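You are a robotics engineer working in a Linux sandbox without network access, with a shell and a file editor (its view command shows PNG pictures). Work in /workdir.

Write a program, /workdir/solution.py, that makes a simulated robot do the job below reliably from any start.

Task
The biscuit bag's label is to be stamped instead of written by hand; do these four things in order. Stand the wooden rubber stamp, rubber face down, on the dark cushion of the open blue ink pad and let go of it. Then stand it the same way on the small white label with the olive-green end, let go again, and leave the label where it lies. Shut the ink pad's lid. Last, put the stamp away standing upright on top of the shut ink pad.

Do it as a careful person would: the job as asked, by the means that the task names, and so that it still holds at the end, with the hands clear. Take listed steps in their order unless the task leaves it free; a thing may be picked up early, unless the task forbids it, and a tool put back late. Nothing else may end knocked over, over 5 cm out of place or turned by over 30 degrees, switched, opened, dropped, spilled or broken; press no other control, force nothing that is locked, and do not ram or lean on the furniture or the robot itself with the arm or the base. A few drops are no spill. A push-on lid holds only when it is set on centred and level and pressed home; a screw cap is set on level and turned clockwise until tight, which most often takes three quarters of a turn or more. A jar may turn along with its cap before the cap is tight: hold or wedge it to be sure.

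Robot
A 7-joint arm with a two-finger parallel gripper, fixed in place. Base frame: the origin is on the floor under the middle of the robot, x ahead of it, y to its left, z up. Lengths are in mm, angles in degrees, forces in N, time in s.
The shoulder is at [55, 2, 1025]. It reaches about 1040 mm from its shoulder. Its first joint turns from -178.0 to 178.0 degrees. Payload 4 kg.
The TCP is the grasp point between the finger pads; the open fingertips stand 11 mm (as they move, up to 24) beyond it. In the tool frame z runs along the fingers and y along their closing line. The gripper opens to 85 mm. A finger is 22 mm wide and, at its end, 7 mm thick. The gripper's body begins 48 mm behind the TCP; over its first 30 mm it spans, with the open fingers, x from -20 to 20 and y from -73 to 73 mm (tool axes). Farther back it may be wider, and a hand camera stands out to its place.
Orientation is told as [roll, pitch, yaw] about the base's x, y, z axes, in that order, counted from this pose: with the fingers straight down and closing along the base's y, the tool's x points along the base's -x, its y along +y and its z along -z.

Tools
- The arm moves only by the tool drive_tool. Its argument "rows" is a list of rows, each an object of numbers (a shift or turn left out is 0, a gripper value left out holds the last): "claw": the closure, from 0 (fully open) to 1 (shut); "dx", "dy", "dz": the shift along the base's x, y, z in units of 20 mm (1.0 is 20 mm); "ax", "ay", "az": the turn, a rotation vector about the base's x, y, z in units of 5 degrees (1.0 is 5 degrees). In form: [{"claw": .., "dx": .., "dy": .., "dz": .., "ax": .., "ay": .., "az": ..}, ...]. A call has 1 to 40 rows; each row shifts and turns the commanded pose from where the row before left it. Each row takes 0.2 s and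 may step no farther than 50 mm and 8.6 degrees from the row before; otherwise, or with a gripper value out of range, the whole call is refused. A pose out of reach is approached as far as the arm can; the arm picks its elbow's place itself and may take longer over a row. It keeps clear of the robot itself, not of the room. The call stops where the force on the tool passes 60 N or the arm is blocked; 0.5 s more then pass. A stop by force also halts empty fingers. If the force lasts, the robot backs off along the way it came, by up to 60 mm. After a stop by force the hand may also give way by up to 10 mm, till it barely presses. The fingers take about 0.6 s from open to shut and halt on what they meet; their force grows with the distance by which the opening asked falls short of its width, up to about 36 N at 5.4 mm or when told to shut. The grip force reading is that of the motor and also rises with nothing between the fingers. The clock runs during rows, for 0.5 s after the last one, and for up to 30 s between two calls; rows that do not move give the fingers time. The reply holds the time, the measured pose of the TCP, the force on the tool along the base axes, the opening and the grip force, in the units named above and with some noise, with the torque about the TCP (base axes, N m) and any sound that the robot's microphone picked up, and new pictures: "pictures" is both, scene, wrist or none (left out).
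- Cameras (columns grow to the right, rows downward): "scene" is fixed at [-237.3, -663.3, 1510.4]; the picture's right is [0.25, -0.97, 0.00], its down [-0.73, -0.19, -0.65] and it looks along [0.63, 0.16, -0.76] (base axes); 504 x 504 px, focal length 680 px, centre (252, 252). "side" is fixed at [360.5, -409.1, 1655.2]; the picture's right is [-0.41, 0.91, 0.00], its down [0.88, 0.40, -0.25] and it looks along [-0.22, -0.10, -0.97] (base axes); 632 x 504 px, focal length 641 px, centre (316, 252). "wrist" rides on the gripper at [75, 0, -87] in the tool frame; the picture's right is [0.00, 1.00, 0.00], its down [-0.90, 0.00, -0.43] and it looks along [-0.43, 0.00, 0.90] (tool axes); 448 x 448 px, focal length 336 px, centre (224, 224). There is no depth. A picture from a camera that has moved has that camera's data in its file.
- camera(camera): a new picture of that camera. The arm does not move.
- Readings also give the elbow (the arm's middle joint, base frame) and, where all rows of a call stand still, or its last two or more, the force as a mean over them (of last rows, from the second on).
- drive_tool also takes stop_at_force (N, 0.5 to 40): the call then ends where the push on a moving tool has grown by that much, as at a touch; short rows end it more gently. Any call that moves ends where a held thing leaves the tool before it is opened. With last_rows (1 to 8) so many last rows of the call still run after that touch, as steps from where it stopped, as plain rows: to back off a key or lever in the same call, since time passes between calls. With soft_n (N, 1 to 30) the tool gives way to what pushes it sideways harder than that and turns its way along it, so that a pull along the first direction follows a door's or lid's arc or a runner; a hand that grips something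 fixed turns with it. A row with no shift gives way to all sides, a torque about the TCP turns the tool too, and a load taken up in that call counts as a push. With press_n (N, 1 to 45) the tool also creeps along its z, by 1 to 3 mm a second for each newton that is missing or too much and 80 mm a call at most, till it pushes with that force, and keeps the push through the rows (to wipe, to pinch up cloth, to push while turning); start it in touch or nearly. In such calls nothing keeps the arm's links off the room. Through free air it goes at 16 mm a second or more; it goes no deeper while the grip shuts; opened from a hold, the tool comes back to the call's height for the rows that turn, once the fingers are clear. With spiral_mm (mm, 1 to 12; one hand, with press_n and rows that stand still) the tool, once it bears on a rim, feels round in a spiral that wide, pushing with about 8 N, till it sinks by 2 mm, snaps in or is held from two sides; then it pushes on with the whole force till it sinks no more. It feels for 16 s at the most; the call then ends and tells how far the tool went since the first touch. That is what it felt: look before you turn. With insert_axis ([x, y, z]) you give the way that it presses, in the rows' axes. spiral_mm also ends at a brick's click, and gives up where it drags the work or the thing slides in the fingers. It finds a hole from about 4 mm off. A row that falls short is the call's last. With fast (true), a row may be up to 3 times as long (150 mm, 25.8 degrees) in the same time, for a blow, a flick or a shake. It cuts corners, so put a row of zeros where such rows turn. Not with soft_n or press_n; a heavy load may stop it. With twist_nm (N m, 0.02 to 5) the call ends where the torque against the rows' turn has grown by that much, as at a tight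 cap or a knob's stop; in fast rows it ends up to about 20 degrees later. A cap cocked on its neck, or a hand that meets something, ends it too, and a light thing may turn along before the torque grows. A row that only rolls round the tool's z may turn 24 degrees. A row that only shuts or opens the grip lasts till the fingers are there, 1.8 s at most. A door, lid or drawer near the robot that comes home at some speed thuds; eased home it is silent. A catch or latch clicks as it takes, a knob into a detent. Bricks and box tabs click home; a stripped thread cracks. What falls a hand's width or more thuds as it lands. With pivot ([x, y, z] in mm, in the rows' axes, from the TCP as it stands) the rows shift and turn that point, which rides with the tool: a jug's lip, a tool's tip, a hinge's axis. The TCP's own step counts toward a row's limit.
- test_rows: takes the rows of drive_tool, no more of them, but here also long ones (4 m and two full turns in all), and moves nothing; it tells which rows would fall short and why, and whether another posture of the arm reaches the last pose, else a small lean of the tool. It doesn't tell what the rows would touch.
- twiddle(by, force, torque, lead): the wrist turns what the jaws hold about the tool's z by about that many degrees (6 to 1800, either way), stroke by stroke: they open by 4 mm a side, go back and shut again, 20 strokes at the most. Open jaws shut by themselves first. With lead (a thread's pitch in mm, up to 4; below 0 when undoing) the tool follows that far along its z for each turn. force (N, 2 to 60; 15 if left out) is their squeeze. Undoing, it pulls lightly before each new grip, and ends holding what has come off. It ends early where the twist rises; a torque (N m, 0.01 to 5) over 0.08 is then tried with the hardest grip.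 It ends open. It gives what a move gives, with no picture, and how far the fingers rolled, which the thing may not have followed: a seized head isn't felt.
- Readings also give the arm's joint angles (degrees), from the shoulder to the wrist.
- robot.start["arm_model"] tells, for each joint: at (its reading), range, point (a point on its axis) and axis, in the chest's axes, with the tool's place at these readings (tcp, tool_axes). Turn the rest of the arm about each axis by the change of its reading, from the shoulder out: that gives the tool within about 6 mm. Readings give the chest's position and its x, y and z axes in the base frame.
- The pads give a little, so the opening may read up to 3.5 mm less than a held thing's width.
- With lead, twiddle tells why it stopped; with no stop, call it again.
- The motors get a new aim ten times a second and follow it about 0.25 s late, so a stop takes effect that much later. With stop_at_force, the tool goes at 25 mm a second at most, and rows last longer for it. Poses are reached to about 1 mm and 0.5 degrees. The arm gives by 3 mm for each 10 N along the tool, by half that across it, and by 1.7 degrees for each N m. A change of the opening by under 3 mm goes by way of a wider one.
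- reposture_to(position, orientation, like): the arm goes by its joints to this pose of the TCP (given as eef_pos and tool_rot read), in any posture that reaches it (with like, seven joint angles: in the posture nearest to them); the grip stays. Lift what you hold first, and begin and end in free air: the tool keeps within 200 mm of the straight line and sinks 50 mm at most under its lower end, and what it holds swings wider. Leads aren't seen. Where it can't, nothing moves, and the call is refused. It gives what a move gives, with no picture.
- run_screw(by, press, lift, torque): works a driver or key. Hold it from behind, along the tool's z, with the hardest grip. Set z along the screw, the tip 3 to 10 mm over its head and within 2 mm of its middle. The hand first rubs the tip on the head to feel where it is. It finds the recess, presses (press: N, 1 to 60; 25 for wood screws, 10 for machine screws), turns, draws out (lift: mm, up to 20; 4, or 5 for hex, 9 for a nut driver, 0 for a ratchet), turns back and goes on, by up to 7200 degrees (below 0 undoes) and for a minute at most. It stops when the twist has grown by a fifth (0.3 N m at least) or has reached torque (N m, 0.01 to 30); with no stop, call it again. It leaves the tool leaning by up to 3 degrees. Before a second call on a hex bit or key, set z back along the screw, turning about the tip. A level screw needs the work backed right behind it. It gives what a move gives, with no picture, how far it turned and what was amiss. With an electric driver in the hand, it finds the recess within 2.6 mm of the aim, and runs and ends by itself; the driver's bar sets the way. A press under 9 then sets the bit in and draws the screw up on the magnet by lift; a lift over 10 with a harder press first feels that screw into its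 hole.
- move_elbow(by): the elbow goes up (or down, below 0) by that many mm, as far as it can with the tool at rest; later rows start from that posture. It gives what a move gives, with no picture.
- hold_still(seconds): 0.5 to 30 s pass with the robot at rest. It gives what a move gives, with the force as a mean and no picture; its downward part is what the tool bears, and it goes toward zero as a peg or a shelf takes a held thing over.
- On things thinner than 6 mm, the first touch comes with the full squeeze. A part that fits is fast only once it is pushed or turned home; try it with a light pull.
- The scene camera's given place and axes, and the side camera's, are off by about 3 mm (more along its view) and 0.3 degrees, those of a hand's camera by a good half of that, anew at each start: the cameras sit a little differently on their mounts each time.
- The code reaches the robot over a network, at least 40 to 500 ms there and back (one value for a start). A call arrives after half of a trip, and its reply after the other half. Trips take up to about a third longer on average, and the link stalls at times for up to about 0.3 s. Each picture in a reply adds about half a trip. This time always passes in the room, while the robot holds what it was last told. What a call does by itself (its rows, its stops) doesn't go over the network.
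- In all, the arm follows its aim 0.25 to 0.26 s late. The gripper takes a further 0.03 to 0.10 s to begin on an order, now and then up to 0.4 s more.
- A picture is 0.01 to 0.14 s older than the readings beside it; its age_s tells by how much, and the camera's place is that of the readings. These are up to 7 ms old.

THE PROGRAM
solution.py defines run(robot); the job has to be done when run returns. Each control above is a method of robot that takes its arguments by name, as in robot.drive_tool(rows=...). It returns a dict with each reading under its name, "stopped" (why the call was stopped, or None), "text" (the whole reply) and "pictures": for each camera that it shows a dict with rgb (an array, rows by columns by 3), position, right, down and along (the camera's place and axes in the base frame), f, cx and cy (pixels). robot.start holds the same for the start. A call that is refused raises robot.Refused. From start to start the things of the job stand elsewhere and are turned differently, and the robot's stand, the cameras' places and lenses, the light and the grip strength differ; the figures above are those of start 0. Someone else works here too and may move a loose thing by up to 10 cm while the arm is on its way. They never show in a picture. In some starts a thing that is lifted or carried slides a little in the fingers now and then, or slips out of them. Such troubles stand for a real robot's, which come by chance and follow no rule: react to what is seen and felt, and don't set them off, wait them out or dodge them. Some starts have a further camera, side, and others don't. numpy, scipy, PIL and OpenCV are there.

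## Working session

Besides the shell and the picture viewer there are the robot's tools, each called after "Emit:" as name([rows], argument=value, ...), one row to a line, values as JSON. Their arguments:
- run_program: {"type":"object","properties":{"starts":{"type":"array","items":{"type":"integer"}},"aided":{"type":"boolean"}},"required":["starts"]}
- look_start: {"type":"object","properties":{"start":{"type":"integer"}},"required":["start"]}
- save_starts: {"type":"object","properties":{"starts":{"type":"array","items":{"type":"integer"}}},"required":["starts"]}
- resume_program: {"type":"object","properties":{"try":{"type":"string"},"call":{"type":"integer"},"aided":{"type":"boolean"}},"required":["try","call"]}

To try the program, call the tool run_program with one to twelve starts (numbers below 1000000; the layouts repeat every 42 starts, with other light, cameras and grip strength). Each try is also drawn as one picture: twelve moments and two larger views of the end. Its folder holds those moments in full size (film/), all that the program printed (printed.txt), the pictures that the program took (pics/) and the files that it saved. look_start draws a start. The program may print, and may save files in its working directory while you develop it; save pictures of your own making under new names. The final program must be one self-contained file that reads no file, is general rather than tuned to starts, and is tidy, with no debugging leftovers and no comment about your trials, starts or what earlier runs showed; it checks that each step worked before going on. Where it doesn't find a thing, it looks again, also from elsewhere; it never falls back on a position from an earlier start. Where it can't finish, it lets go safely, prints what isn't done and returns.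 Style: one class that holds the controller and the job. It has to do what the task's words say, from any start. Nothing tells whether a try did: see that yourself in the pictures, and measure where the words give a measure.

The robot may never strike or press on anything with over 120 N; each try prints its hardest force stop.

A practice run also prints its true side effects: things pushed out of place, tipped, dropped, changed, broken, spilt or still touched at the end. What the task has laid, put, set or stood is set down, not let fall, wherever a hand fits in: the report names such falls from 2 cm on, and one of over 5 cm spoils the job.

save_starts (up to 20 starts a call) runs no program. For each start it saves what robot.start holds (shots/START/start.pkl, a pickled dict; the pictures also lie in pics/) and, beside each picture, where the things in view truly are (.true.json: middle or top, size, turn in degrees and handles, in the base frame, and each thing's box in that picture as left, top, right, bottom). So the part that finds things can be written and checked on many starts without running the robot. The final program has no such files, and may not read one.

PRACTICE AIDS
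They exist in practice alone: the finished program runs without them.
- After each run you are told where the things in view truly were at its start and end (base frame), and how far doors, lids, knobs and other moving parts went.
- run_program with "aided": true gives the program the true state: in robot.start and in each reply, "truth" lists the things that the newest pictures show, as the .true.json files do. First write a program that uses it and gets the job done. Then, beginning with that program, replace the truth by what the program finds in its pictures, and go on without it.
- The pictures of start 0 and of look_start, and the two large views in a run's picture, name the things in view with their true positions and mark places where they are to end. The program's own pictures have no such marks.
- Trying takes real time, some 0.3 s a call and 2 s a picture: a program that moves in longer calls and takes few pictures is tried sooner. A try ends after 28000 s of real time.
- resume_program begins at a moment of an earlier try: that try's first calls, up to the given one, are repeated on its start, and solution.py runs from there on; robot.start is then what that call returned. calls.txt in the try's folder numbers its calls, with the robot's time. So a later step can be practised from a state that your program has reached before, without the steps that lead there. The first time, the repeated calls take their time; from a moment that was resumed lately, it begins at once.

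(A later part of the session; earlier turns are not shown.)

```bash
cd /workdir; sed -n 420,900p dev/main.py
```

```text
        found, cover, masks = [], self.pad_cover(view), self.patches(view, view.blue, 120)
        spread = (200, 200, 0.05 if self.table_measured else 50, 90, 3 if self.lid is None else 20)
        if self.pad is not None:
            known = (*self.pad[:2, 3], self.table, bearing(self.pad[:3, 0]), self.lid)
            outline = self.silhouette(view, parts_of(known))
            pieces = [mask for mask in masks if outline[mask].mean() > 0.2]
            patch = patch_of(np.any(pieces, 0)) if pieces else None
            if patch is not None:
                found.append(sighting(patch, *self.fit(patch, parts_of, known, spread)))
                if found[0].score > 0.88:
                    return found
        for patch in filter(None, map(patch_of, masks[:3])):
            place = self.on_level(view, patch.middles[0], self.table + 20)
            if place is None or np.count_nonzero(patch.mask) < 1500 * self.scale(view, place) ** 2:
                continue
            lids = (115,) if self.lid is None else (0, 50, 85, 115)
            guesses = [(*place[:2], self.table, yaw, lid)
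                       for yaw in range(0, 360, 15) for lid in lids]
            score, numbers = self.best_fit(patch, parts_of, guesses, spread, 4)
            if numbers is not None:
                found.append(sighting(patch, score, numbers))
                if self.pad is not None:  # a change has to show plainly
                    found[-1].score -= 0.02 + 0.3 * max(0.7 - found[-1].shown, 0)
        return [entry for entry in found if entry.score > 0.65]

    def level_under(self, point):
        """The height of what a thing rests on at this place."""
        if self.pad is not None:
            x, y, _ = np.abs(moved(np.linalg.inv(self.pad), point))
            if x < PAD[0] and y < PAD[1]:
                return self.table + (CUSHION[2] if self.lid > 45 else HINGE[2] + LID_THICKNESS)
        return self.table

    def stamp_patch(self, view, mask, fallen=False):
        solid = cv2.morphologyEx(view.dark.astype(np.uint8), cv2.MORPH_OPEN, disc(6)) > 0
        cover = view.robot if view.name == "wrist" else (view.robot | solid) & ~grown(mask, 2)
        if fallen and self.pad is not None:  # the inked rubber and the sticker hide some wood
            size = np.sqrt(np.count_nonzero(mask))
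            beside = ndimage.distance_transform_edt(~mask) < 0.9 * size
            mask = mask | (beside & ndimage.binary_opening((view.wood > 0) & ~cover, np.ones((2, 2))))
            pad = self.silhouette(view, self.pad_parts(self.pad, self.lid))
            whole = mask | (grown(view.blue > 0, 2) & ~grown(pad, 5))
            whole = cv2.morphologyEx(whole.astype(np.uint8), cv2.MORPH_CLOSE, disc(0.2 * size))
            cover = cover | ((whole > 0) & ~grown(mask, 1))
        return self.trace(view, view.wood, view.warmth, mask, cover)

    def patch_near(self, view, pose, fallen=False):
        """The wood that shows where the stamp is expected."""
        near = grown(self.silhouette(view, self.stamp_parts(pose, view)), 6)
        masks = [mask for mask in self.patches(view, view.wood, 150) if (mask & near).any()]
        return self.stamp_patch(view, np.any(masks, 0), fallen) if masks else None

    def spot_stamp(self, view):
        """Each stamp that the view may show, standing or fallen over, with a score."""
        def sighting(patch, score, pose):
            if view.name == "wrist" and score > 0.5:  # it may lean a little, or rest on something
                score, pose = self.fit_loose(patch, pose, (15, 15, 0.3), (2, 2, 10))
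                if score < 0.88:
                    loose = self.fit_loose(patch, pose, (15, 15, 15), (25, 25, 25))
                    height = moved(loose[1], self.stamp_points(16))[:, 2].min() - self.table
                    if loose[0] > score + 0.05 and -8 < height < 24:
                        score, pose = loose
            return SimpleNamespace(score=score, pose=pose,
                                   shown=self.shown(patch, self.stamp_parts(pose, view)))

        found = []
        for mask in self.patches(view, view.wood, 60):
            fits = self.resting_fits(view, mask)
            if fits:
                score, pose, patch = max(fits, key=score_of)
                found.append(sighting(patch, score, pose))
        fallen = self.stamp is not None and self.stamp[2, 2] < STANDING
        if fallen and view.name == "wrist" and all(entry.score < 0.88 for entry in found):
            patch = self.patch_near(view, self.stamp, fallen)  # this works in a grazing view too
            found += [sighting(patch, 1.0, self.stamp)] if patch else []
        return [entry for entry in found if entry.score > (0.75 if view.name == "wrist" else 0.6)]

    def resting_fits(self, view, mask):
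        """How well the stamp fits a patch of wood in each of the ways that it can rest."""
        patch = self.stamp_patch(view, mask)
        place = patch and self.on_level(view, patch.middles[0], self.table + 30)
        if place is None:
            return []
        area = np.count_nonzero(mask) / self.scale(view, place) ** 2
        hue = np.median(view.red[mask] / (view.yellow - view.red / 2)[mask])
        if not (500 < area < 5000 and 0.5 < hue < 1.0):  # biscuits are yellower
            return []
        rests = [self.grounded(turn(x, y)) for x, y in RESTS]
        fits, levels = [], {self.level_under(point) for point in place + ring(35, 0)}
        for rest, level in itertools.product(rests, levels):
            def pose_of(numbers):
                return shift((*numbers[:2], level)) @ turn(z=numbers[2]) @ rest

            standing, leaning = rest[2, 2] > STANDING, 0.5 < rest[2, 2] < STANDING
            if not standing:
                if any(fit[0] > (0.88 if leaning else 0.93) for fit in fits):
                    break
                patch = self.stamp_patch(view, mask, fallen=True) or patch
            guesses = [(*place[:2], yaw) for yaw in range(0, 180 if standing else 360, 20)]
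            score, numbers = self.best_fit(
                patch, lambda n: self.stamp_parts(pose_of(n), view), guesses, (99, 99, 99), 2)
            if numbers is not None:
                afloat = self.level_under(np.append(numbers[:2], level)) != level
                score += 0.02 * standing - 0.03 * leaning - 0.1 * afloat
                fits.append((score, pose_of(numbers), patch))
        return fits

    def fit_loose(self, patch, pose, slide, swing):
        """Fit the stamp with its knob free to shift and its body free to turn about the knob."""
        centre = moved(pose, KNOB)

        def pose_of(numbers):
            return shift(centre + numbers[:3]) @ turn(*numbers[3:]) @ shift(-centre) @ pose

        score, numbers = self.fit(patch, lambda n: self.stamp_parts(pose_of(n), patch.view),
                                  np.zeros(6), slide + swing)
        return score, pose_of(numbers)

    def see_held(self):
        """Measure in the newest hand picture how far the stamp has slid or swung in the fingers."""
        view, tool = self.views["wrist"], self.tool_pose()
        patch = self.patch_near(view, tool @ self.held, self.grasp.fallen)
        if patch is None:
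            return
        pose = tool @ self.gripped
        centre = moved(pose, KNOB)
        score, best = self.fit_loose(patch, pose, (1.5, 1.5, 2), (3, 3, 3))
        guesses = [tool @ self.held, *(shift(-drop * UP) @ pose for drop in (8, 16, 26))]
        guesses += [shift(centre) @ turn(*(axis * angle)) @ shift(-centre) @ pose
                    for angle in (-25, 25, -55, 55) for axis in (tool[:3, 1], pose[:3, 2])]
        for guess in guesses:
            if score < 0.92:
                other = self.fit_loose(patch, guess, (4, 4, 4), (12, 12, 12))
                if other[0] > max(score + 0.03, 0.85):
                    score, best = other
        if score > 0.7:
            self.held = np.linalg.inv(tool) @ best

    def spot_label(self, view):
        """Each label that the view may show, matched as a pattern of yellowness on the table."""
        spots = grid(np.arange(-31, 32, 1.5), np.arange(-17, 18, 1.5), [0])
        cover = view.robot | grown(view.dark | (view.blue > 0) | (view.wood > -0.1), 2)
        if self.held is not None:
            parts = self.stamp_parts(self.tool_pose() @ self.held, view)
            cover |= grown(self.silhouette(view, parts), 5)
        clear = (~cover).astype(np.float32)
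        middle = self.on_level(view, view.centre, self.table)
        size = self.scale(view, middle) if middle is not None else 1.0

        def smooth(width):
            return (cv2.GaussianBlur(view.yellow * clear, (0, 0), width)
                    / (cv2.GaussianBlur(clear, (0, 0), width) + 0.05))

        response = (smooth(2.5 * size) - smooth(16 * size)) * clear
        peaks = np.argwhere((response == ndimage.maximum_filter(response, int(24 * size) + 1))
                            & (response > 0.035))
        places = [self.on_level(view, peak[::-1], self.table)
                  for peak in sorted(peaks, key=lambda peak: -response[tuple(peak)])]
        found = []
        for place in [place for place in places if place is not None][:10]:
            blur = max(0.8, 0.9 / self.scale(view, place))

            def band(along, low, high):
                return (np.tanh((along - low) / blur) - np.tanh((along - high) / blur)) / 2

            pattern = band(spots[:, 1], -LABEL[1], LABEL[1]) * (
                0.09 * band(spots[:, 0], -LABEL[0], LABEL[0])
                + 0.14 * band(spots[:, 0], -LABEL[0], OLIVE_END))

            def pose_of(numbers):
                return shift((*numbers[:2], self.table)) @ turn(z=numbers[2])

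            def match(numbers):
                at = self.project(view, moved(pose_of(numbers), spots))[:, ::-1].T
                weight = ndimage.map_coordinates(clear, at, order=1) + 1e-6
                seen = ndimage.map_coordinates(view.yellow, at, order=1)
                shown = np.average(weight, weights=pattern > 0.04)
                (own, both), (_, other) = np.cov(pattern, seen, aweights=weight) + 1e-9
                gain = both / own
                return (both / np.sqrt(own * other) - max(0.7 - shown, 0)
                        - max(0.6 - gain, 0) - max(gain - 1.6, 0))

            from_olive = np.array([(LABEL[0] - OLIVE_END) / 2, 0, 0])
            guess = max((np.append((place + moved(turn(z=yaw), from_olive))[:2], yaw)
                         for yaw in range(0, 360, 15)), key=match)
            if match(guess) > 0.35:
                best = minimize(lambda numbers: -match(numbers), guess, method="Nelder-Mead",
                                options={"initial_simplex": guess + 3 * np.eye(4, 3),
                                         "xatol": 0.1, "fatol": 1e-3})
                if -best.fun > 0.85:
                    found.append(SimpleNamespace(score=-best.fun, shown=1.0, pose=pose_of(best.x)))
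        return found

    def spot(self, thing, cameras):
        """What the newest pictures of these cameras may show of a thing, the likeliest first."""
        spotter = {"pad": self.spot_pad, "stamp": self.spot_stamp, "label": self.spot_label}[thing]
        found = [sighting for name in cameras if name in self.views
                 for sighting in spotter(self.views[name])]
        known = getattr(self, thing)
        for entry in found:
            entry.strayed = 0.0 if known is None else np.linalg.norm((entry.pose - known)[:2, 3])
        return sorted(found, key=lambda entry: max(0.7 - entry.shown, 0) - entry.score
                      + 0.1 * (entry.strayed > NUDGE))

    def see(self, thing, shown=0.35):
        """Take a thing's pose from the newest hand picture, if that shows it well."""
        least = 0.9 if thing == "label" else 0.8 if self.table_measured else 0.92
        for sighting in self.spot(thing, ["wrist"]):
            near = np.linalg.norm(sighting.pose[:3, 3] - self.views["wrist"].origin) < 480
            if near and sighting.shown >= shown and sighting.score > least:
                self.adopt(thing, sighting)
                return True
        return False

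    def adopt(self, thing, sighting):
        setattr(self, thing, sighting.pose)
        if thing == "pad":
            self.lid = sighting.lid
            self.table, self.table_measured = sighting.pose[2, 3], True

    def has_moved(self, thing):
        """Ask the fixed cameras. If they show the thing elsewhere, that becomes its pose."""
        sightings = [entry for entry in self.spot(thing, self.fixed_pictures())
                     if entry.score > 0.8 and entry.shown > 0.5 and entry.strayed < NUDGE]
        if not sightings or any(entry.strayed < 20 for entry in sightings):
            return False
        self.adopt(thing, sightings[0])
        return True

    def fixed_pictures(self):
        names = [name for name in self.views if name != "wrist"]
        for name in names:
            self.take_in(self.robot.camera(camera=name))
        return names

    def search_points(self, thing):
        """Places to look at, in rings round where the thing or the work was last seen."""
        known = [pose for pose in (getattr(self, thing), self.stamp, self.pad) if pose is not None]
        scene = self.views["scene"]
        middle = known[0][:3, 3] if known else self.on_level(scene, scene.centre, self.table)
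        middle = np.append((self.command[:3, 3] if middle is None else middle)[:2], self.table)
        points = [middle] + [moved(shift(middle) @ turn(z=angle), np.array([radius, 0.0, 0.0]))
                             for radius, step in ((150, 90), (360, 45))
                             for angle in range(0, 360, step)]
        return [p for p in points if 330 < np.linalg.norm((p - self.shoulder)[:2]) < 950]

    def find(self, thing, fresh=False):
        """Find a thing in any picture, else search for it, and measure it from close by."""
        points, visited = self.search_points(thing), []
        if fresh:
            self.fixed_pictures()
        for _ in range(len(points) + 6):
            leads = [sighting.pose for sighting in self.spot(thing, list(self.views))
                     if all(np.linalg.norm(sighting.pose[:2, 3] - p[:2]) > 40 for p in visited)]
            if leads:
                visited.append(leads[0][:3, 3])
                if not self.table_measured:
                    self.table = np.clip(leads[0][2, 3], self.table - 60, self.table + 60)
                self.look_at(leads[0][:3, 3], 330 if self.map is None else 280)
            elif points:
                self.look_at(points.pop(0), 400)
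            else:
                break
            if self.see(thing, shown=0.85 if getattr(self, thing) is None else 0.5):
                return
            self.fixed_pictures()
        raise RuntimeError(f"the {thing} was not found")

    def look_at(self, point, distance, slant=(0.0, 0.0)):
        """Point the hand camera at a place, from as nearly the given slant as is easy."""
        poses = self.mild_attitudes.copy()
        aim = moved(self.eye, distance * unit(np.array([0.0, -0.1, 1.0])))
        poses[:, :3, 3] = point - poses[:, :3, :3] @ aim
        sights = unit(point - moved(poses, self.eye[:3, 3]))
        body = self.hand_points(FULL_OPENING)
        floor = self.table + (MAP_HEIGHT + 35 if self.table_measured else 200)
        if self.map is None:
            poses[:, :3, 3] -= sights * (np.maximum(floor - poses[:, 2, 3], 0)
                                         / -sights[:, 2])[:, None]
        cost = (self.strain(poses) + self.crowding(poses, body, 40) + self.effort(poses)
                + (np.linalg.norm(sights[:, :2] - slant, axis=1) / 0.25) ** 2
                + 12 * poses[:, 2, 1] ** 2)
        if np.isfinite(cost.min()) and self.travel(poses[cost.argmin()], FULL_OPENING):
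            return
        self.take_in(self.robot.camera(camera="wrist"))

    # -------------------------------------------------------------- free space

    def open_map(self):
        places = np.array([moved(self.pad, HINGE / 2), self.stamp[:3, 3], self.label[:3, 3]])
        low = np.append(places.min(0)[:2] - 330, self.table + 2 * CELL)
        high = np.append(places.max(0)[:2] + 330, self.table + MAP_HEIGHT)
        shape = np.ceil((high - low) / CELL).astype(int)
        self.map = SimpleNamespace(low=low, shape=shape, distance=None, free=np.zeros(shape, bool),
                                   suspect=np.zeros(shape, bool), viewed=np.zeros(shape, bool))
        self.map.inland = self.chart_table(places)

    def chart_table(self, places):
        """For each column of the map, how far it lies within the bare table top. That is told
        from the floor and from flat clutter by the hue round the pad, the stamp and the label."""
        size = self.map.shape[:2]
        spots = self.map.low + CELL * grid(range(size[0]), range(size[1]), [-2])
        apart = np.linalg.norm(spots[:, None] - places, axis=-1)
        near, votes = apart.min(1) < 90, np.zeros(len(spots))
        for view in self.uncarved:
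            at = self.project(view, spots).T[::-1]
            plain = ndimage.map_coordinates(self.clutter_masks(view)[1], at, order=0)
            hue = ndimage.map_coordinates(cv2.GaussianBlur(view.hue, (0, 0), 2), at, order=0)
            if np.count_nonzero(plain & near) > 200:
                votes += plain * np.sign(hue - np.median(hue[plain & near]) + 0.06)
        bare = ((votes > 0) | (apart < (85, 42, 35)).any(1)).reshape(size)
        bare = ndimage.binary_closing(ndimage.binary_opening(bare), iterations=2)
        return CELL * (ndimage.distance_transform_edt(bare) - ndimage.distance_transform_edt(~bare))

    def edge_cost(self, points):
        """A cost for bringing the stamp near the end of the bare table or past it."""
        cells = ((points - self.map.low)[..., :2] / CELL).T
        inland = ndimage.map_coordinates(self.map.inland, cells, order=1, mode="nearest")
        return np.minimum((np.maximum(75 - inland, 0) / 22) ** 2, 25)

    def clutter_masks(self, view):
        """The pixels that show dark, red or thin blue clutter, and those that show none."""
        middle = self.on_level(view, view.centre, self.table + 40)
        size = self.scale(view, middle) if middle is not None else 0.7
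        slack = 5  # for the error in the camera's given place
        if view.name == "wrist":
            size, slack = view.f / max(view.origin[2] - self.table - 40, 60), 3
        blue = cv2.morphologyEx((view.blue > 0).astype(np.uint8), cv2.MORPH_CLOSE, disc(2 * size))
        pad = cv2.morphologyEx(blue, cv2.MORPH_OPEN, disc(13 * size))
        known = grown(pad, 9 * size) | grown((view.wood > 0) & (view.red < 0.45), 6 * size)
        odd = ((view.dark | (view.blue > 0) | (view.red > 0.45)) & ~known & ~view.robot)
        odd = cv2.morphologyEx(odd.astype(np.uint8), cv2.MORPH_CLOSE, disc(5 * size))
        for contour in cv2.findContours(odd, cv2.RETR_EXTERNAL, cv2.CHAIN_APPROX_SIMPLE)[0]:
            if max(cv2.boundingRect(contour)[2:]) < 220 * size:
                cv2.fillConvexPoly(odd, cv2.convexHull(contour), 1)
        odd = grown(odd, slack)
        regions = ndimage.label(~odd & ~known & ~view.robot)[0]
        wide = np.bincount(regions.ravel()) > 0.07 * regions.size  # a pocket may be seen through mesh
        return odd & ~view.robot, wide[regions] & (regions > 0)

    def update_map(self):
        """Carve out what the new pictures see through. What is left and stands on the table
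        is clutter; so is all that no camera has had in view."""
        room = self.map
        for view in self.uncarved:
            cells = np.argwhere(~room.free)
            column, row = np.round(self.project(view, room.low + CELL * cells)).astype(int).T
            inside = (row >= 0) & (row < view.shape[0]) & (column >= 0) & (column < view.shape[1])
            at, cells = (row[inside], column[inside]), tuple(cells[inside].T)
            odd, plain = self.clutter_masks(view)
            room.free[cells] = plain[at]
            room.suspect[cells] |= odd[at]
            room.viewed[cells] |= ~view.robot[at]
        self.uncarved = []
        taken = [(self.pad, grid(range(-64, 65, 3), range(-44, 86 if self.lid > 100 else 46, 3), [0]))]
        if self.stamp is not None:
            taken.append((self.stamp, grid(range(-36, 37, 3), range(-21, 22, 3), [0])))
        for pose, footprint in taken:  # where these stand there is no other clutter
            cells = np.round((moved(pose, footprint) - room.low) / CELL).astype(int)
            room.free[tuple(np.clip(cells, 0, room.shape - 1)[:, :2].T)] = True
        solid = ~room.free & (room.suspect | ~room.viewed)
        solid[..., 0] = ndimage.binary_opening(solid[..., 0], np.ones((2, 2)))
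        for layer in range(1, room.shape[2]):
            below = solid[..., layer - 1]
            solid[..., layer] &= ndimage.binary_dilation(below) if layer % 2 else below
        rind = solid & ~ndimage.binary_erosion(solid, border_value=1)  # most often still air
        room.distance = CELL * (ndimage.distance_transform_edt(~solid) + rind / 2)

    def clearance(self, points, skip=()):
        """How far points are from the table, the clutter, the ink pad and the resting stamp."""
        height = points[..., 2] - self.table
        if self.map is None:
            return height - MAP_HEIGHT
        if self.uncarved:
            self.update_map()
        cells = np.clip(np.round((points - self.map.low) / CELL), 0, self.map.shape - 1)
        gap = self.map.distance[tuple(np.moveaxis(cells.astype(np.int32), -1, 0))]
        gap = np.hypot(gap, np.maximum(height - MAP_HEIGHT, 0))
        if "table" not in skip:
            gap = np.minimum(gap, height)
        boxes = [] if "pad" in skip else self.pad_boxes(self.pad, self.lid)
        if "stamp" not in skip and self.stamp is not None:
            length, width, top = BLOCK
            boxes += [(self.stamp, grid((-length, length), (-width, width), (0, top))),
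                      (self.stamp, grid((-16, 16), (-16, 16), (top, KNOB[2] + KNOB_RADIUS)))]
        for pose, box in boxes:
            corners = moved(pose, box)
            near = ((points > corners.min(0) - 45) & (points < corners.max(0) + 45)).all(-1)
            local = moved(np.linalg.inv(pose), points[near])
            outside = np.maximum(np.maximum(box.min(0) - local, local - box.max(0)), 0)
            gap[near] = np.minimum(gap[near], np.linalg.norm(outside, axis=-1))
        return gap

    def crowding(self, poses, body, margin, skip=()):
        """A cost for coming within the margin of anything; infinite at a touch."""
        gap = self.clearance(moved(poses, body), skip).min(-1)
        cost = 8 * (np.maximum(margin - gap, 0) / margin) ** 2 + 20 * (gap < 4)
        return np.where(gap < 2, np.inf, cost)

    # ----------------------------------------------------------------- the arm

    def tool_pose(self):
        pose = shift(self.reading["eef_pos"])
        angles = Rotation.from_euler("xyz", self.reading["tool_rot"], degrees=True)
        pose[:3, :3] = angles.as_matrix() @ READING_ZERO
        return pose

    def wrist_of(self, poses):
        return moved(poses, -self.hand_length * UP) - self.shoulder

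    def roll_of(self, poses):
        """The hand's heading from its natural one, with the camera away from the robot."""
        across, along = poses[..., :3, 0], poses[..., :3, 2]
        level = across + (UP - along) * across[..., 2:] / (along[..., 2:] - 1)
        return wrap(bearing(level) - bearing(self.wrist_of(poses)))

    def present_roll(self):
        last_joint = self.reading["joint angles"][6]
        return last_joint + wrap(self.roll_of(self.command) - last_joint)

    def strain(self, poses):
        """A cost for nearing the arm's limits, with the elbow up; infinite beyond them."""
        wrist = self.wrist_of(poses)
        span = np.linalg.norm(wrist, axis=-1)
        way = unit(wrist)
        cosine = np.clip((self.forearm ** 2 + span ** 2 - self.upper_arm ** 2)
                         / (2 * self.forearm * span), -1, 1)[..., None]
        forearm = way * cosine - unit(UP - way * way[..., 2:]) * np.sqrt(1 - cosine ** 2)
        along = poses[..., :3, 2]
        bend = np.degrees(np.arccos(np.clip((forearm * along).sum(-1), -1, 1)))
        hinge = unit(np.cross(along, forearm))
        twist = np.degrees(np.arccos(np.clip((hinge * poses[..., :3, 1]).sum(-1), -1, 1)))
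        twist = np.maximum(twist, np.abs(self.roll_of(poses)))
        slack = self.upper_arm + self.forearm - span
        cost = sum(np.maximum(excess, 0) ** 2 for excess in (
            (55 - slack) / 30, (bend - 90) / 15, (28 - bend) / 12, (twist - 110) / 35))
        return np.where((slack < 12) | (span < 300) | (bend > 112) | (twist > 162), np.inf, cost)

    def effort(self, poses):
        """A small cost for rolling the hand far from where it is."""
        return np.abs(self.roll_of(poses) - self.present_roll()) / 250

    def sweep(self, start, goal, start_roll):
        """A function that gives the poses at fractions of the way, and the angle turned.
        The hand rolls the way that keeps its last joint off its stops."""
        bearings = [bearing(self.wrist_of(pose)) for pose in (start, goal)]
        headings = np.array([bearings[0] + start_roll, bearings[0] + self.roll_of(goal)
                             + wrap(bearings[1] - bearings[0])])
        leans = np.array([turn_between(DOWNWARD, turn(z=-heading) @ pose)
                          for heading, pose in zip(headings, (start, goal))])

        def poses_at(fractions):
            return np.array([
                shift(mix @ [start[:3, 3], goal[:3, 3]]) @ turn(z=mix @ headings)
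                @ turn(*(mix @ leans)) @ DOWNWARD for mix in np.c_[1 - fractions, fractions]])

        return poses_at, abs(headings[1] - headings[0]) + np.linalg.norm(leans[1] - leans[0])

    def straight(self, goal, step):
        poses_at, angle = self.sweep(self.command, goal, self.present_roll())
        length = np.linalg.norm(goal[:3, 3] - self.command[:3, 3])
        count = int(np.ceil(max(length / step, angle / 5, 1)))
        return poses_at(np.arange(1, count + 1) / count)

    def route(self, goal, body, carrying):
        """Poses that lead to the goal round or over all that is in the way, or None."""
        poses_at, angle = self.sweep(self.command, goal, self.present_roll())
        way = goal[:3, 3] - self.command[:3, 3]
        count = int(np.ceil(max(np.linalg.norm(way) / 20, angle / 10, 1)))
        line = poses_at(np.arange(count + 1) / count)
        heading = bearing(way if np.hypot(*way[:2]) > 10 else self.wrist_of(goal))
        dips = np.arange(-32, 0, 8) if carrying else []  # a stamp that slips should not fall far
        sideways, lifts = np.arange(-140, 141, 20), np.r_[dips, 0:211:14]
        offsets = moved(turn(z=heading), grid([0], sideways, lifts))
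        gap, strain = np.zeros((2, count + 1, len(offsets)))
        for i, pose in enumerate(line):
            points = moved(pose, body)
            points = points[points[:, 2] < max(self.table + MAP_HEIGHT, points[:, 2].min()) + 40]
            gap[i] = self.clearance(points + offsets[:, None]).min(1)
            strain[i] = self.strain(np.array([shift(offset) @ pose for offset in offsets]))
```

```bash
cd /workdir; sed -n 900,1463p dev/main.py
```

```text
            strain[i] = self.strain(np.array([shift(offset) @ pose for offset in offsets]))
        first = len(sideways) // 2 * len(lifts) + len(dips)
        last = first + count * len(offsets)
        least = min(8, gap.flat[first], gap.flat[last]) - 2
        margin = 30 if carrying else 40
        cost = (1 + 30 * (np.maximum(margin - gap, 0) / margin) ** 2 + np.minimum(strain, 30)
                + 1000 * (gap < least)).ravel()
        places = (line[:, None, :3, 3] + offsets).reshape(-1, 3)
        if carrying:
            heights = moved(line, body)[..., 2].min(1)[:, None] + offsets[:, 2] - self.table
            cost += np.maximum(heights.ravel() - HOVER, 0) / 20 + self.edge_cost(places)
        nodes = np.arange(len(cost)).reshape(count + 1, len(sideways), len(lifts))
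        around = np.pad(nodes, 1, constant_values=-1)
        pairs = np.hstack([[nodes.ravel(), np.roll(around, move, (0, 1, 2))[1:-1, 1:-1, 1:-1].ravel()]
                           for move in itertools.product((-1, 0), (-1, 0, 1), (-1, 0, 1))])
        a, b = pairs[:, (pairs[1] >= 0) & (pairs[0] != pairs[1])]
        lengths = np.hypot(np.linalg.norm(places[a] - places[b], axis=1),
                           (b // len(offsets) - a // len(offsets)) * 2 * angle / count) + 1
        graph = sparse.csr_matrix((lengths * (cost[a] + cost[b]), (a, b)), (len(cost),) * 2)
        before = dijkstra(graph, indices=first, return_predecessors=True)[1]
        path = [last]
        while path[-1] != first:
            path.append(before[path[-1]])
        path = np.array(path[::-1])
        if gap.flat[path].min() < least:
            return None
        marks = np.c_[path // len(offsets) / count, offsets[path % len(offsets)]]
        marks[1:-1] = (marks[:-2] + 2 * marks[1:-1] + marks[2:]) / 4
        steps = np.diff(marks, axis=0)
        pace, spin = (14, 5) if carrying else (28, 7)
        rows = np.r_[0, np.cumsum(np.maximum(
            np.linalg.norm(steps[:, :1] * way + steps[:, 1:], axis=1) / pace,
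            steps[:, 0] * angle / spin) + 1e-6)]
        speeds = np.r_[0.3, 0.65, np.ones(max(int(np.ceil(rows[-1])) - 1, 0)), 0.65, 0.3]
        ticks = np.cumsum(speeds) / speeds.sum() * rows[-1]
        marks = np.array([np.interp(ticks, rows, column) for column in marks.T]).T
        poses = poses_at(marks[:, 0])
        poses[:, :3, 3] += marks[:, 1:]
        return poses

    def drive(self, poses, opening=None, picture=False, **options):
        """Run through the poses and come to rest. Gives the reason if the arm was stopped."""
        chain = [self.command, *poses, poses[-1]]
        rows = [dict(zip(("dx", "dy", "dz", "ax", "ay", "az"),
                         map(float, np.r_[(b - a)[:3, 3] / 20, turn_between(a, b) / 5])))
                for a, b in zip(chain, chain[1:])]
        if opening is not None:
            rows[0]["claw"] = 1 - opening / FULL_OPENING
        stopped = None
        while rows and not stopped:
            batch, rows = rows[:40], rows[40:]
            shown = {"pictures": "wrist"} if picture and not rows else {}
            reply = self.robot.drive_tool(rows=batch, **options, **shown)
            self.take_in(reply)
            stopped = reply["stopped"]
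        astray = np.linalg.norm(self.tool_pose()[:3, 3] - chain[-1][:3, 3]) > 4
        self.command = self.tool_pose() if stopped or astray else chain[-1]
        if picture and (stopped or rows):
            self.take_in(self.robot.camera(camera="wrist"))
        return stopped

    def grip(self, opening):
        self.drive([self.command] * 2, opening)

    def arrived(self, goal):
        return (np.linalg.norm(self.tool_pose()[:3, 3] - goal[:3, 3]) < 5
                and np.linalg.norm(turn_between(self.tool_pose(), goal)) < 4)

    def travel(self, goal, opening=None):
        """Go to the goal through free space and take a hand picture there."""
        carrying = self.held is not None
        body = self.hand_points(self.reading["width"])
        if carrying:
            body = np.vstack([body, moved(self.held, self.stamp_points(12))])
        else:
            self.raise_elbow()
            if abs(opening - self.reading["width"]) > 10:
                body = np.vstack([body, self.hand_points(opening)])
        for _ in range(2):
            poses = self.route(goal, body, carrying)
            if poses is None:
                return False
            self.drive(poses, opening, picture=True)
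            if carrying and not self.holding():
                return False
            if self.arrived(goal):
                return True
        return False

    def raise_elbow(self):
        """Keep the arm's links high above the things on the table."""
        if self.reading["elbow"][2] < self.shoulder[2] + 150:
            self.take_in(self.robot.move_elbow(by=200))

    def holding(self):
        if self.held is not None and abs(self.reading["width"] - self.grasp.width) > 9:
            print("The stamp has left the fingers.")
            self.stamp, self.held = self.tool_pose() @ self.held, None
            self.stamp[2, 3] = self.table
        return self.held is not None

    def back_off(self, picture=True):
        """Draw the open hand back along its fingers."""
        self.drive(self.straight(self.command @ shift(-STAND_OFF * UP), 12), picture=picture)

    # ------------------------------------------------------- moving the stamp

    def seat(self, target):
        """The pose of the stamp standing squarely on the cushion, the label or the lid."""
        if target == "label":  # the stamp leans on its curled white end and must not lever it
            return self.label @ shift(2 * UP) @ turn(y=-4)
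        top = CUSHION[2] if target == "cushion" else HINGE[2] + LID_THICKNESS
        return self.pad @ shift(top * UP)

    @staticmethod
    def skew_cost(target, skew):
        """A cost for the stamp standing turned from square."""
        skew = np.abs(wrap(skew, 180))
        return np.minimum(skew / 7, 4 + skew / 20) if target == "label" else (skew / 32) ** 2

    def stands_on(self, target):
        offset = moved(np.linalg.inv(self.seat(target)), self.stamp[:3, 3])
        allowed = (7, 7, 8) if target == "label" else (17, 13, 8)
        return self.stamp[2, 2] > 0.985 and (np.abs(offset) < allowed).all()

    @staticmethod
    def grasp_poses(attitudes, point, depth):
        """Tool poses with a point of the stamp this far beyond the grasp point."""
        poses = np.array(attitudes)
        poses[..., :3, 3] = point - depth * poses[..., :3, 2]
        return poses

    def grasp_cost(self, poses):
        """How hard it is to come and go at these poses with the fingers open."""
        body = self.hand_points(OPENING)
        lean = np.linalg.norm(poses[..., :2, 2], axis=-1)
        failed = sum((np.abs(poses - pose) < (0.3, 0.3, 0.3, 25)).all((-1, -2))
                     for pose in self.failures)
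        return (np.maximum(self.strain(poses), self.strain(shift(2 * HOVER * UP) @ poses))
                + self.crowding(poses, body, 30, ("stamp", "table"))
                + self.crowding(poses @ shift(-STAND_OFF * UP), body, 30, ("stamp",)) / 2
                + np.where(moved(poses, body)[..., 2].min(-1) < self.table + 2, np.inf, 0)
                + lean ** 2 + 6 * poses[..., 2, 1] ** 2 + 30 * poses[..., 2, 1] ** 4
                + 15 * failed)

    def plan_transfer(self, target):
        """The grasp on the standing stamp and its skew on the target. On the cushion the skew
        is chosen so that the next move, to the label, is an easy one too."""
        def survey(seat):
            poses = self.grasp_poses(self.attitudes, moved(seat, KNOB), DEPTHS)
            return SimpleNamespace(poses=poses, cost=self.grasp_cost(poses),
                                   roll=self.roll_of(poses), yaw=bearing(seat[:3, 0]))

        def links(source, sink, change):
            """The cost of each grasp when the stamp is turned by so much on its way."""
            later = (np.arange(len(HEADINGS)) + round(change / HEADING_STEP)) % len(HEADINGS)
            return source.cost + sink.cost[later] + ((sink.roll[later] - source.roll) / 130) ** 2

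        source, sink = survey(self.stamp), survey(self.seat(target))
        source.cost += self.effort(source.poses)
        onward = np.zeros(len(HEADINGS))
        if target == "cushion":
            label = survey(self.label)
            onward = [min(self.skew_cost("label", last)
                          + links(sink, label, label.yaw + last - sink.yaw - skew).min()
                          for last in HEADINGS) for skew in HEADINGS]
        cost = np.array([links(source, sink, sink.yaw + skew - source.yaw)
                         + self.skew_cost(target, skew) + min(later, 30)
                         for skew, later in zip(HEADINGS, onward)])
        if not np.isfinite(cost.min()):
            return None
        skew, heading, lean = np.unravel_index(cost.argmin(), cost.shape)
        return SimpleNamespace(attitude=source.poses[heading, lean], depth=DEPTHS[lean], hold=KNOB,
                               width=GRIPPED, fallen=False, skew=HEADINGS[skew])

    def hold_point(self, hold):
        """Where a point of the resting stamp is, no lower than the table lets it be."""
        return np.maximum(moved(self.stamp, hold), (-np.inf, -np.inf, self.table + BLOCK[1] + 1))

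    def fallen_grasps(self):
        """Ways to take the fallen stamp, by its knob or by an end of its block, with costs."""
        axis = self.stamp[:3, 2]
        heading = turn(z=bearing(axis))
        holds = [(KNOB, GRIPPED, [heading @ turn(z=side + aside) @ turn(y=-pitch) @ DOWNWARD
                                  for side, aside, pitch
                                  in grid((0, 180), range(-30, 31, 10), range(-60, 61, 10))])]
        sloped = heading @ turn(y=-np.degrees(np.arcsin(axis[2])))
        for end in (-1, 1):
            if end * self.stamp[2, 0] > -0.3:
                holds.append((np.array([end * (BLOCK[0] - 4), 0, BLOCK[2] / 2]), BLOCK[2],
                              [sloped @ turn(z=side) @ turn(y=-pitch) @ DOWNWARD
                               for side, pitch in grid((90, 270), (-20, -10, 0, 10, 20))]))
        for hold, width, attitudes in holds:
            attitudes, point = np.array(attitudes), self.hold_point(hold)
            tips = moved(attitudes, np.vstack(self.hand_boxes(width)[:8:4]))[..., 2].min(1)
            depths = np.maximum((self.table + 1.5 - point[2] - tips) / -attitudes[:, 2, 2], 8)
            poses = self.grasp_poses(attitudes, point, depths[:, None])
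            costs = self.grasp_cost(poses) + self.effort(poses) + (depths / 10) ** 2
            costs += 2 * (poses[:, 2, 0] < -0.1)  # the camera sees better from above
            costs += 20 * (poses[:, :3, 1] @ axis) ** 2 if hold is KNOB else 4
            for i in np.flatnonzero(np.isfinite(costs)):
                yield costs[i], SimpleNamespace(attitude=poses[i], depth=depths[i], hold=hold,
                                                width=width, fallen=True)

    def plan_raising(self):
        """A grasp on the fallen stamp after which the hand can hold it upright. Failing that,
        one by which it can be laid out in the open, where the next grasp will be easier."""
        seats = self.free_spot() @ np.array([turn(z=yaw) for yaw in range(0, 360, 30)])
        seats = seats @ np.linalg.inv(self.stamp)
        plans = []
        for cost, plan in self.fallen_grasps():
            raising = self.grasp_cost(seats @ plan.attitude).min() if plan.hold is KNOB else np.inf
            plan.upright = raising < 20
            plans.append((cost + min(raising, 20), plan))
        return min(plans, key=score_of, default=(np.inf, None))[1]

    def free_spot(self):
        """A pose on the bare table near the stamp, away from its edge and from all things."""
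        here = (self.stamp if self.held is None else self.command)[:3, 3]
        spots = np.array([shift((here[0] + x, here[1] + y, self.table))
                          for x, y in grid(*[range(-160, 161, 20)] * 2)])
        places = spots[:, :3, 3]
        cost = (self.crowding(spots, np.vstack([ring(45, 12), ring(70, 90)]), 40, ("stamp", "table"))
                + np.linalg.norm((places - here)[:, :2], axis=1) / 100 + self.edge_cost(places)
                + 50 * (np.linalg.norm(places - self.label[:3, 3], axis=1) < 75)
                + np.maximum(np.linalg.norm((places - self.shoulder)[:, :2], axis=1) - 680, 0) / 50)
        return spots[cost.argmin()]

    def pick(self, plan):
        """Take the stamp and lift it. Gives up if it is not where it was."""
        def grasp():
            return self.grasp_poses(plan.attitude, self.hold_point(plan.hold), plan.depth)

        def still_there():
            before = self.stamp
            return (self.see("stamp") and np.linalg.norm(moved(self.stamp - before, KNOB)) < 15
                    and self.stamp[:3, 2] @ before[:3, 2] > 0.9)

        self.failures.append(grasp())  # until it has worked
        if not (self.travel(grasp() @ shift(-STAND_OFF * UP), OPENING) and still_there()):
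            return False
        if self.drive(self.straight(grasp(), 6), picture=True, stop_at_force=6) or not still_there():
            self.back_off()
            return False
        error = (grasp() - self.tool_pose())[:3, 3]
        self.drive(self.straight(shift(error) @ self.command, 4), stop_at_force=6)
        self.grip(plan.width + 7)
        self.grip(0)
        if abs(self.reading["width"] - plan.width) > 4:
            self.grip(OPENING)
            self.back_off()
            return False
        self.failures.pop()
        self.held = self.gripped = np.linalg.inv(self.tool_pose()) @ self.stamp
        self.stamp, self.grasp = None, plan
        self.drive(self.straight(shift(HOVER * UP) @ self.command, 5), picture=True)
        if not self.holding():
            return False
        self.see_held()
        aside = np.clip(moved(self.held, plan.hold)[1], -4, 4)  # in truth the fingers centre it
        self.squint += 0 if plan.fallen else aside
        self.held = self.gripped = shift((0, -aside, 0)) @ self.held
        return True

    def laying_pose(self, spot):
        """The tool pose that lays the fallen stamp on the spot, its knob toward the robot."""
        stamp = self.grounded(self.tool_pose() @ self.held)
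        poses = np.array([spot @ turn(z=angle) @ stamp for angle in HEADINGS])
        awry = wrap(bearing(poses[:, :3, 2]) - bearing(self.shoulder - spot[:3, 3]))
        poses = poses @ np.linalg.inv(self.held)
        cost = self.grasp_cost(poses) + self.effort(poses) + (awry / 35) ** 2
        return poses[cost.argmin()] if np.isfinite(cost.min()) else None

    def setting_pose(self, seat, target=None, skew=0):
        """The tool pose that stands the held stamp on the seat, as near the skew as is easy.
        In a tight place it may come down on an edge, from which it settles by itself."""
        options = grid(skew + HEADINGS, (0, -5, 5), (0, -4))
        skews, tilts = options[:, 0], np.abs(options[:, 1:]).sum(1)
        poses = np.array([seat @ turn(x, y) @ turn(z=angle) for angle, x, y in options])
        poses = poses @ np.linalg.inv(self.held)
        cost = self.grasp_cost(poses) + self.effort(poses) + tilts / 1.5
        if target:
            cost += self.skew_cost(target, skews) + np.abs(wrap(skews - skew)) / 8
        return poses[cost.argmin()] if np.isfinite(cost.min()) else None

    def peeking_pose(self, goal, seat, failed):
        """A pose near the goal from which the hand camera sees the seat past the held stamp."""
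        offsets = grid(range(-75, 76, 15), range(-75, 76, 15), (35, 50))
        poses = np.array([shift(offset) @ goal for offset in offsets])
        eye = SimpleNamespace(**vars(self.views["wrist"]))
        eye.origin, eye.axes = self.eye[:3, 3], self.eye[:3, :3].T
        hidden = grown(self.silhouette(eye, self.stamp_parts(self.held, eye)), 12) | eye.robot
        spots = moved(seat, grid(np.linspace(-28, 28, 8), (-13, 0, 13), [0]))
        pixels = self.project(eye, moved(np.linalg.inv(poses), spots))
        blind = ndimage.map_coordinates(hidden.astype(np.uint8), pixels.T[::-1], order=0, cval=1)
        body = np.vstack([self.hand_points(GRIPPED), moved(self.held, self.stamp_points(12))])
        cost = (12 * blind.mean(0) + self.strain(poses) + self.crowding(poses, body, 25)
                + np.linalg.norm(offsets, axis=1) / 50 + self.edge_cost(poses[:, :3, 3])
                + np.linalg.norm((poses - self.command)[:, :3, 3], axis=1) / 100)
        for pose in failed:
            cost += 20 * (np.linalg.norm((poses - pose)[:, :3, 3], axis=1) < 40)
        return poses[cost.argmin()]

    def place(self, target, skew):
        """Carry the stamp over, looking at it and at the target on the way, and set it down."""
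        thing = "label" if target == "label" else "pad"
        sighted, failed = False, []
        for _ in range(ATTEMPTS):
            seat = self.seat(target)
            goal = self.setting_pose(seat, target, skew)
            if goal is None or len(failed) > 2:
                return False
            x, y, z = (np.linalg.inv(seat) @ self.tool_pose() @ self.held)[:3, 3]
            turned = np.linalg.norm(turn_between(self.command, goal))
            stop = shift(HOVER * UP) @ goal if sighted else self.peeking_pose(goal, seat, failed)
            if sighted and np.hypot(x, y) < 6 and z < HOVER + 8 and turned < 12:
                if self.set_down(goal):
                    return True
            elif not self.travel(stop):
                return False
            if not self.holding():
                return False
            self.see_held()
            if self.see(thing):
                sighted = np.linalg.norm((self.seat(target) - seat)[:3, 3]) < 15
            elif self.has_moved(thing):
                sighted = False
            elif not sighted:
                failed.append(stop)
        return False

    def set_down(self, goal):
        """Lower the stamp until it bears, let go and draw back."""
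        stopped = self.drive(self.straight(shift(-18 * UP) @ goal, 2.5), stop_at_force=4)
        if not self.holding():
            return False
        tool = self.tool_pose()
        hemmed_in = self.clearance(moved(tool, self.hand_points(GRIPPED)), ("table",)).min() < 40
        if not stopped or (hemmed_in and tool[2, 3] > goal[2, 3] + 9):  # the hand may have touched
            self.failures.append(goal)
            self.drive(self.straight(shift(HOVER * UP) @ goal, 5), picture=True)
            return False
        self.stamp, self.held = self.tool_pose() @ self.held, None
        self.grip(OPENING)
        self.back_off()
        return True

    def put_down(self, seat, pose_for):
        """If the stamp is still held, try to set it down on the seat as the function says."""
        goal = pose_for(seat) if self.holding() else None
        for _ in range(2):
            if goal is None or not self.travel(shift(HOVER * UP) @ goal):
                return
            self.see_held()
            goal = pose_for(seat)
            if goal is not None and self.arrived(shift(HOVER * UP) @ goal):
                break
        if goal is not None:
            self.set_down(goal)

    def put_aside(self, upright=True):
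        """If the stamp is still held, stand it on the bare table, or else lay it there."""
        if upright and self.holding():
            self.put_down(self.free_spot(), self.setting_pose)
        if self.holding():
            self.put_down(self.free_spot(), self.laying_pose)

    def transfer(self, target):
        """One attempt to stand the stamp on the target. Tells whether it is seen standing there."""
        for looked_again in (False, True):
            standing = self.stamp[2, 2] > STANDING
            plan = self.plan_transfer(target) if standing else self.plan_raising()
            if plan is not None:
                break
            if looked_again:
                raise RuntimeError(f"there is no clear way to bring the stamp to the {target}")
            for place in (self.seat(target), self.stamp):
                self.look_round(place[:3, 3])
            self.find("stamp", fresh=True)
        origin = self.stamp
        placed = self.pick(plan) and standing and self.place(target, plan.skew)
        if standing:
            self.put_down(origin, self.setting_pose)
        self.put_aside(standing or plan.upright)
        if self.holding():
            raise RuntimeError("there is no place to set the stamp down")
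        if self.reading["width"] < OPENING - 10:
            self.back_off()
        if not (placed and self.see("stamp")):
            self.find("stamp", fresh=True)
        if placed and self.stands_on(target):
            if target == "label":  # the stamp covers it, so a label in sight has been missed
                return not (self.see("label") or self.has_moved("label")) or self.stands_on(target)
            self.see("pad")
            return self.stands_on(target)
        thing = "label" if target == "label" else "pad"
        if thing == "pad" or np.linalg.norm((self.stamp - self.label)[:2, 3]) > 60:
            self.find(thing, fresh=True)
        return False

    # ------------------------------------------------------------------ the lid

    def lid_arcs(self, attitudes):
        """For each attitude, a pose short of the lid and then those at which the shut fingers
        bear on its outside, all the way round; and how far the tip then stands off the lid."""
        tip, reach = np.array([0.0, 0.0, 24.0]), 54.0
        fingers = np.vstack([filled(box, 4) for box in self.hand_boxes(0)[:8]]) - tip
        angles = np.linspace(self.lid + 12, 0, int(self.lid / 5) + 4)
        poses = np.repeat(attitudes[:, None], len(angles), 1)
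        along, hooks = attitudes[:, :3, 2], np.zeros(poses.shape[:2])
        for i, angle in enumerate(angles):
            lid = self.pad_boxes(self.pad, angle)[2][0]
            local = fingers @ np.swapaxes(lid[:3, :3].T @ attitudes[:, :3, :3], 1, 2)
            hooks[:, i] = -np.where(local[..., 1] > reach - LID_LENGTH - 1, local[..., 2], 0).min(1)
            places = moved(lid, np.outer(LID_THICKNESS + hooks[:, i], UP) - (0, reach, 0))
            sunk = np.maximum(self.table + 14 - places[:, 2:], 0)
            poses[:, i, :3, 3] = places + along * (sunk / along[:, 2:] - tip[2])
        return np.concatenate([poses[:, :1] @ shift(-45 * UP), poses], 1), hooks.max(1)

    def plan_push(self):
        """The attitude of the fingers on the lid, and how far from its middle they bear."""
        attitudes = self.mild_attitudes
        poses, hooks = self.lid_arcs(attitudes)
        ease = (self.strain(poses).max(1) + self.effort(poses[:, 0]) + (hooks / 14) ** 2
                + 2 * (attitudes[:, :2, 2] ** 2).sum(1) + 12 * attitudes[:, 2, 1] ** 2)
        easiest, body = ease.argsort()[:300], self.hand_points(0)
        samples = poses[easiest][:, np.r_[0, 1:poses.shape[1]:4]]
        least, plan = np.inf, None
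        for aside in (0, -20, 20, -38, 38):
            cost = ease[easiest] + (aside / 22) ** 2
            if cost.min() < least:
                cost += self.crowding(shift(aside * self.pad[:3, 0]) @ samples, body, 30,
                                      ("pad", "table")).max(1)
            if cost.min() < least:
                least, plan = cost.min(), (attitudes[easiest[cost.argmin()]], aside)
        return plan

    def pad_gone(self, lid):
        """Whether a camera shows something else where the pad should lie, its lid at this angle."""
        lengthwise = range(-50, 51, 10)
        points = np.vstack([
            moved(self.pad, grid(lengthwise, range(-30, 31, 10), [PAD[2]])),
            moved(self.pad_boxes(self.pad, lid)[2][0],
                  grid(lengthwise, range(-50, 0, 10), [LID_THICKNESS / 2]))])
        for name in ["wrist", *self.fixed_pictures()]:
            view = self.views[name]
            slack = min(6 * self.scale(view, self.pad[:3, 3]), 20)
            other = ~grown(view.blue > 0, slack) & ~self.pad_cover(view)
            pixels = self.project(view, points).T[::-1]
            if ndimage.map_coordinates(other.astype(np.uint8), pixels, order=0).sum() > 12:
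                return True
        return False

    def push_lid(self, wary):
        """One attempt to shut the lid with the fingertips. Tells how it ended."""
        def arc():
            return shift(aside * self.pad[:3, 0]) @ self.lid_arcs(attitude[None])[0][0]

        plan, before = self.plan_push(), self.pad
        if plan is None:
            self.look_round(moved(self.pad, 1.5 * HINGE))
            return "not begun"
        attitude, aside = plan
        if not self.travel(arc()[0], 0):
            return "not begun"
        if self.see("pad", shown=0.25) and np.abs(self.pad - before)[:3].max() > 10:
            return "not begun"
        outcome = self.lead_lid(arc(), wary)
        self.back_off(picture=False)
        return outcome

    def lead_lid(self, arc, wary):
        """Go behind the lid, lead it round its hinge and press it home. If wary, make sure
        before and after the first touch that the pad is still there."""
        stages, rest = [(self.straight(arc[1], 6), self.lid)], arc[2:]
        if self.lid > 40:
            stages, rest = stages + [(arc[2:7], self.lid - 12)], arc[7:]
        for path, lid in stages:
            if self.drive(path, picture=True, stop_at_force=8):
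                return "stopped short"
            if wary and self.pad_gone(lid):
                return "broken off"
        press = [shift(-depth * UP) @ arc[-1] for depth in np.arange(1.5, 12, 1.5)]
        stopped = self.drive([*rest, *press], stop_at_force=8)
        home = np.linalg.norm((self.tool_pose() - arc[-1])[:3, 3]) < 9
        self.drive(self.straight(shift(15 * UP) @ self.command, 8))
        return "pressed home" if stopped and home else "stopped short"

    # ------------------------------------------------------------------ the job

    def look_round(self, point):
        """Look at a place from several sides, to tell free space from clutter's shadows."""
        outward = unit(point - self.shoulder)[:2]
        aside = outward[::-1] * [1, -1] * np.copysign(1, self.present_roll())
        for slant in (0.3 * outward + 0.8 * aside, 0.5 * outward, 0.3 * outward - 0.8 * aside):
            self.look_at(np.append(point[:2], self.table + 70), 300, slant)

    def take_stock(self):
        for thing in ("pad", "label", "stamp"):
            self.find(thing)
        self.open_map()
        for place in (self.label[:3, 3], moved(self.pad, 1.5 * HINGE), self.stamp[:3, 3]):
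            if self.clearance(place[None] + 60 * UP, ("table", "pad", "stamp"))[0] < 90:
                self.look_round(place)

    def ink_stamp(self):
        if not any(self.transfer("cushion") for _ in range(ATTEMPTS)):
            raise RuntimeError("the stamp would not stand on the cushion")

    def stamp_label(self):
        for _ in range(ATTEMPTS):
            if self.transfer("label"):
                return
            if not self.stands_on("cushion"):  # it has stood elsewhere and lost ink
                self.ink_stamp()
        raise RuntimeError("the stamp would not stand on the label")

    def shut_lid(self):
        self.find("pad", fresh=True)
        wary = True
        for _ in range(ATTEMPTS):
            before, outcome = self.pad, self.push_lid(wary)
            if outcome == "pressed home":
                self.lid = 0.0
            self.find("pad", fresh=True)
            if self.lid < (15 if outcome == "pressed home" else 4):
                self.lid = 0.0
                return
            if outcome == "broken off":  # a false alarm is not heeded twice
                wary = np.abs(self.pad - before)[:3].max() > 12
        raise RuntimeError("the lid would not shut")

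    def put_away(self):
        if not any(self.transfer("lid") for _ in range(ATTEMPTS)):
            raise RuntimeError("the stamp would not stand on the lid")

    def withdraw(self):
        """Set down what is still held, and take the hand well clear."""
        self.put_aside()
        if self.holding():
            self.drive(self.straight(shift(-(MAP_HEIGHT + 50) * UP) @ self.command, 4),
                       stop_at_force=4)
            self.held = None
            self.grip(OPENING)
            self.back_off(picture=False)
        self.drive(self.straight(self.command @ shift(-STAND_OFF * UP), 15))

    def run(self):
        steps = [(self.take_stock, "find the ink pad, the label and the stamp"),
                 (self.ink_stamp, "stand the stamp on the cushion"),
                 (self.stamp_label, "stand the stamp on the label"),
                 (self.shut_lid, "shut the lid"),
                 (self.put_away, "stand the stamp on the shut ink pad")]
        try:
            while steps:
                steps[0][0]()
                print(f"Done: {steps.pop(0)[1]}.")
        except Exception as trouble:  # whatever it is, the hand has to let go safely
            print(f"Stopped: {trouble}. Not done: {'; '.join(name for _, name in steps)}.")
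        self.withdraw()


def run(robot):
    StampJob(robot).run()
```

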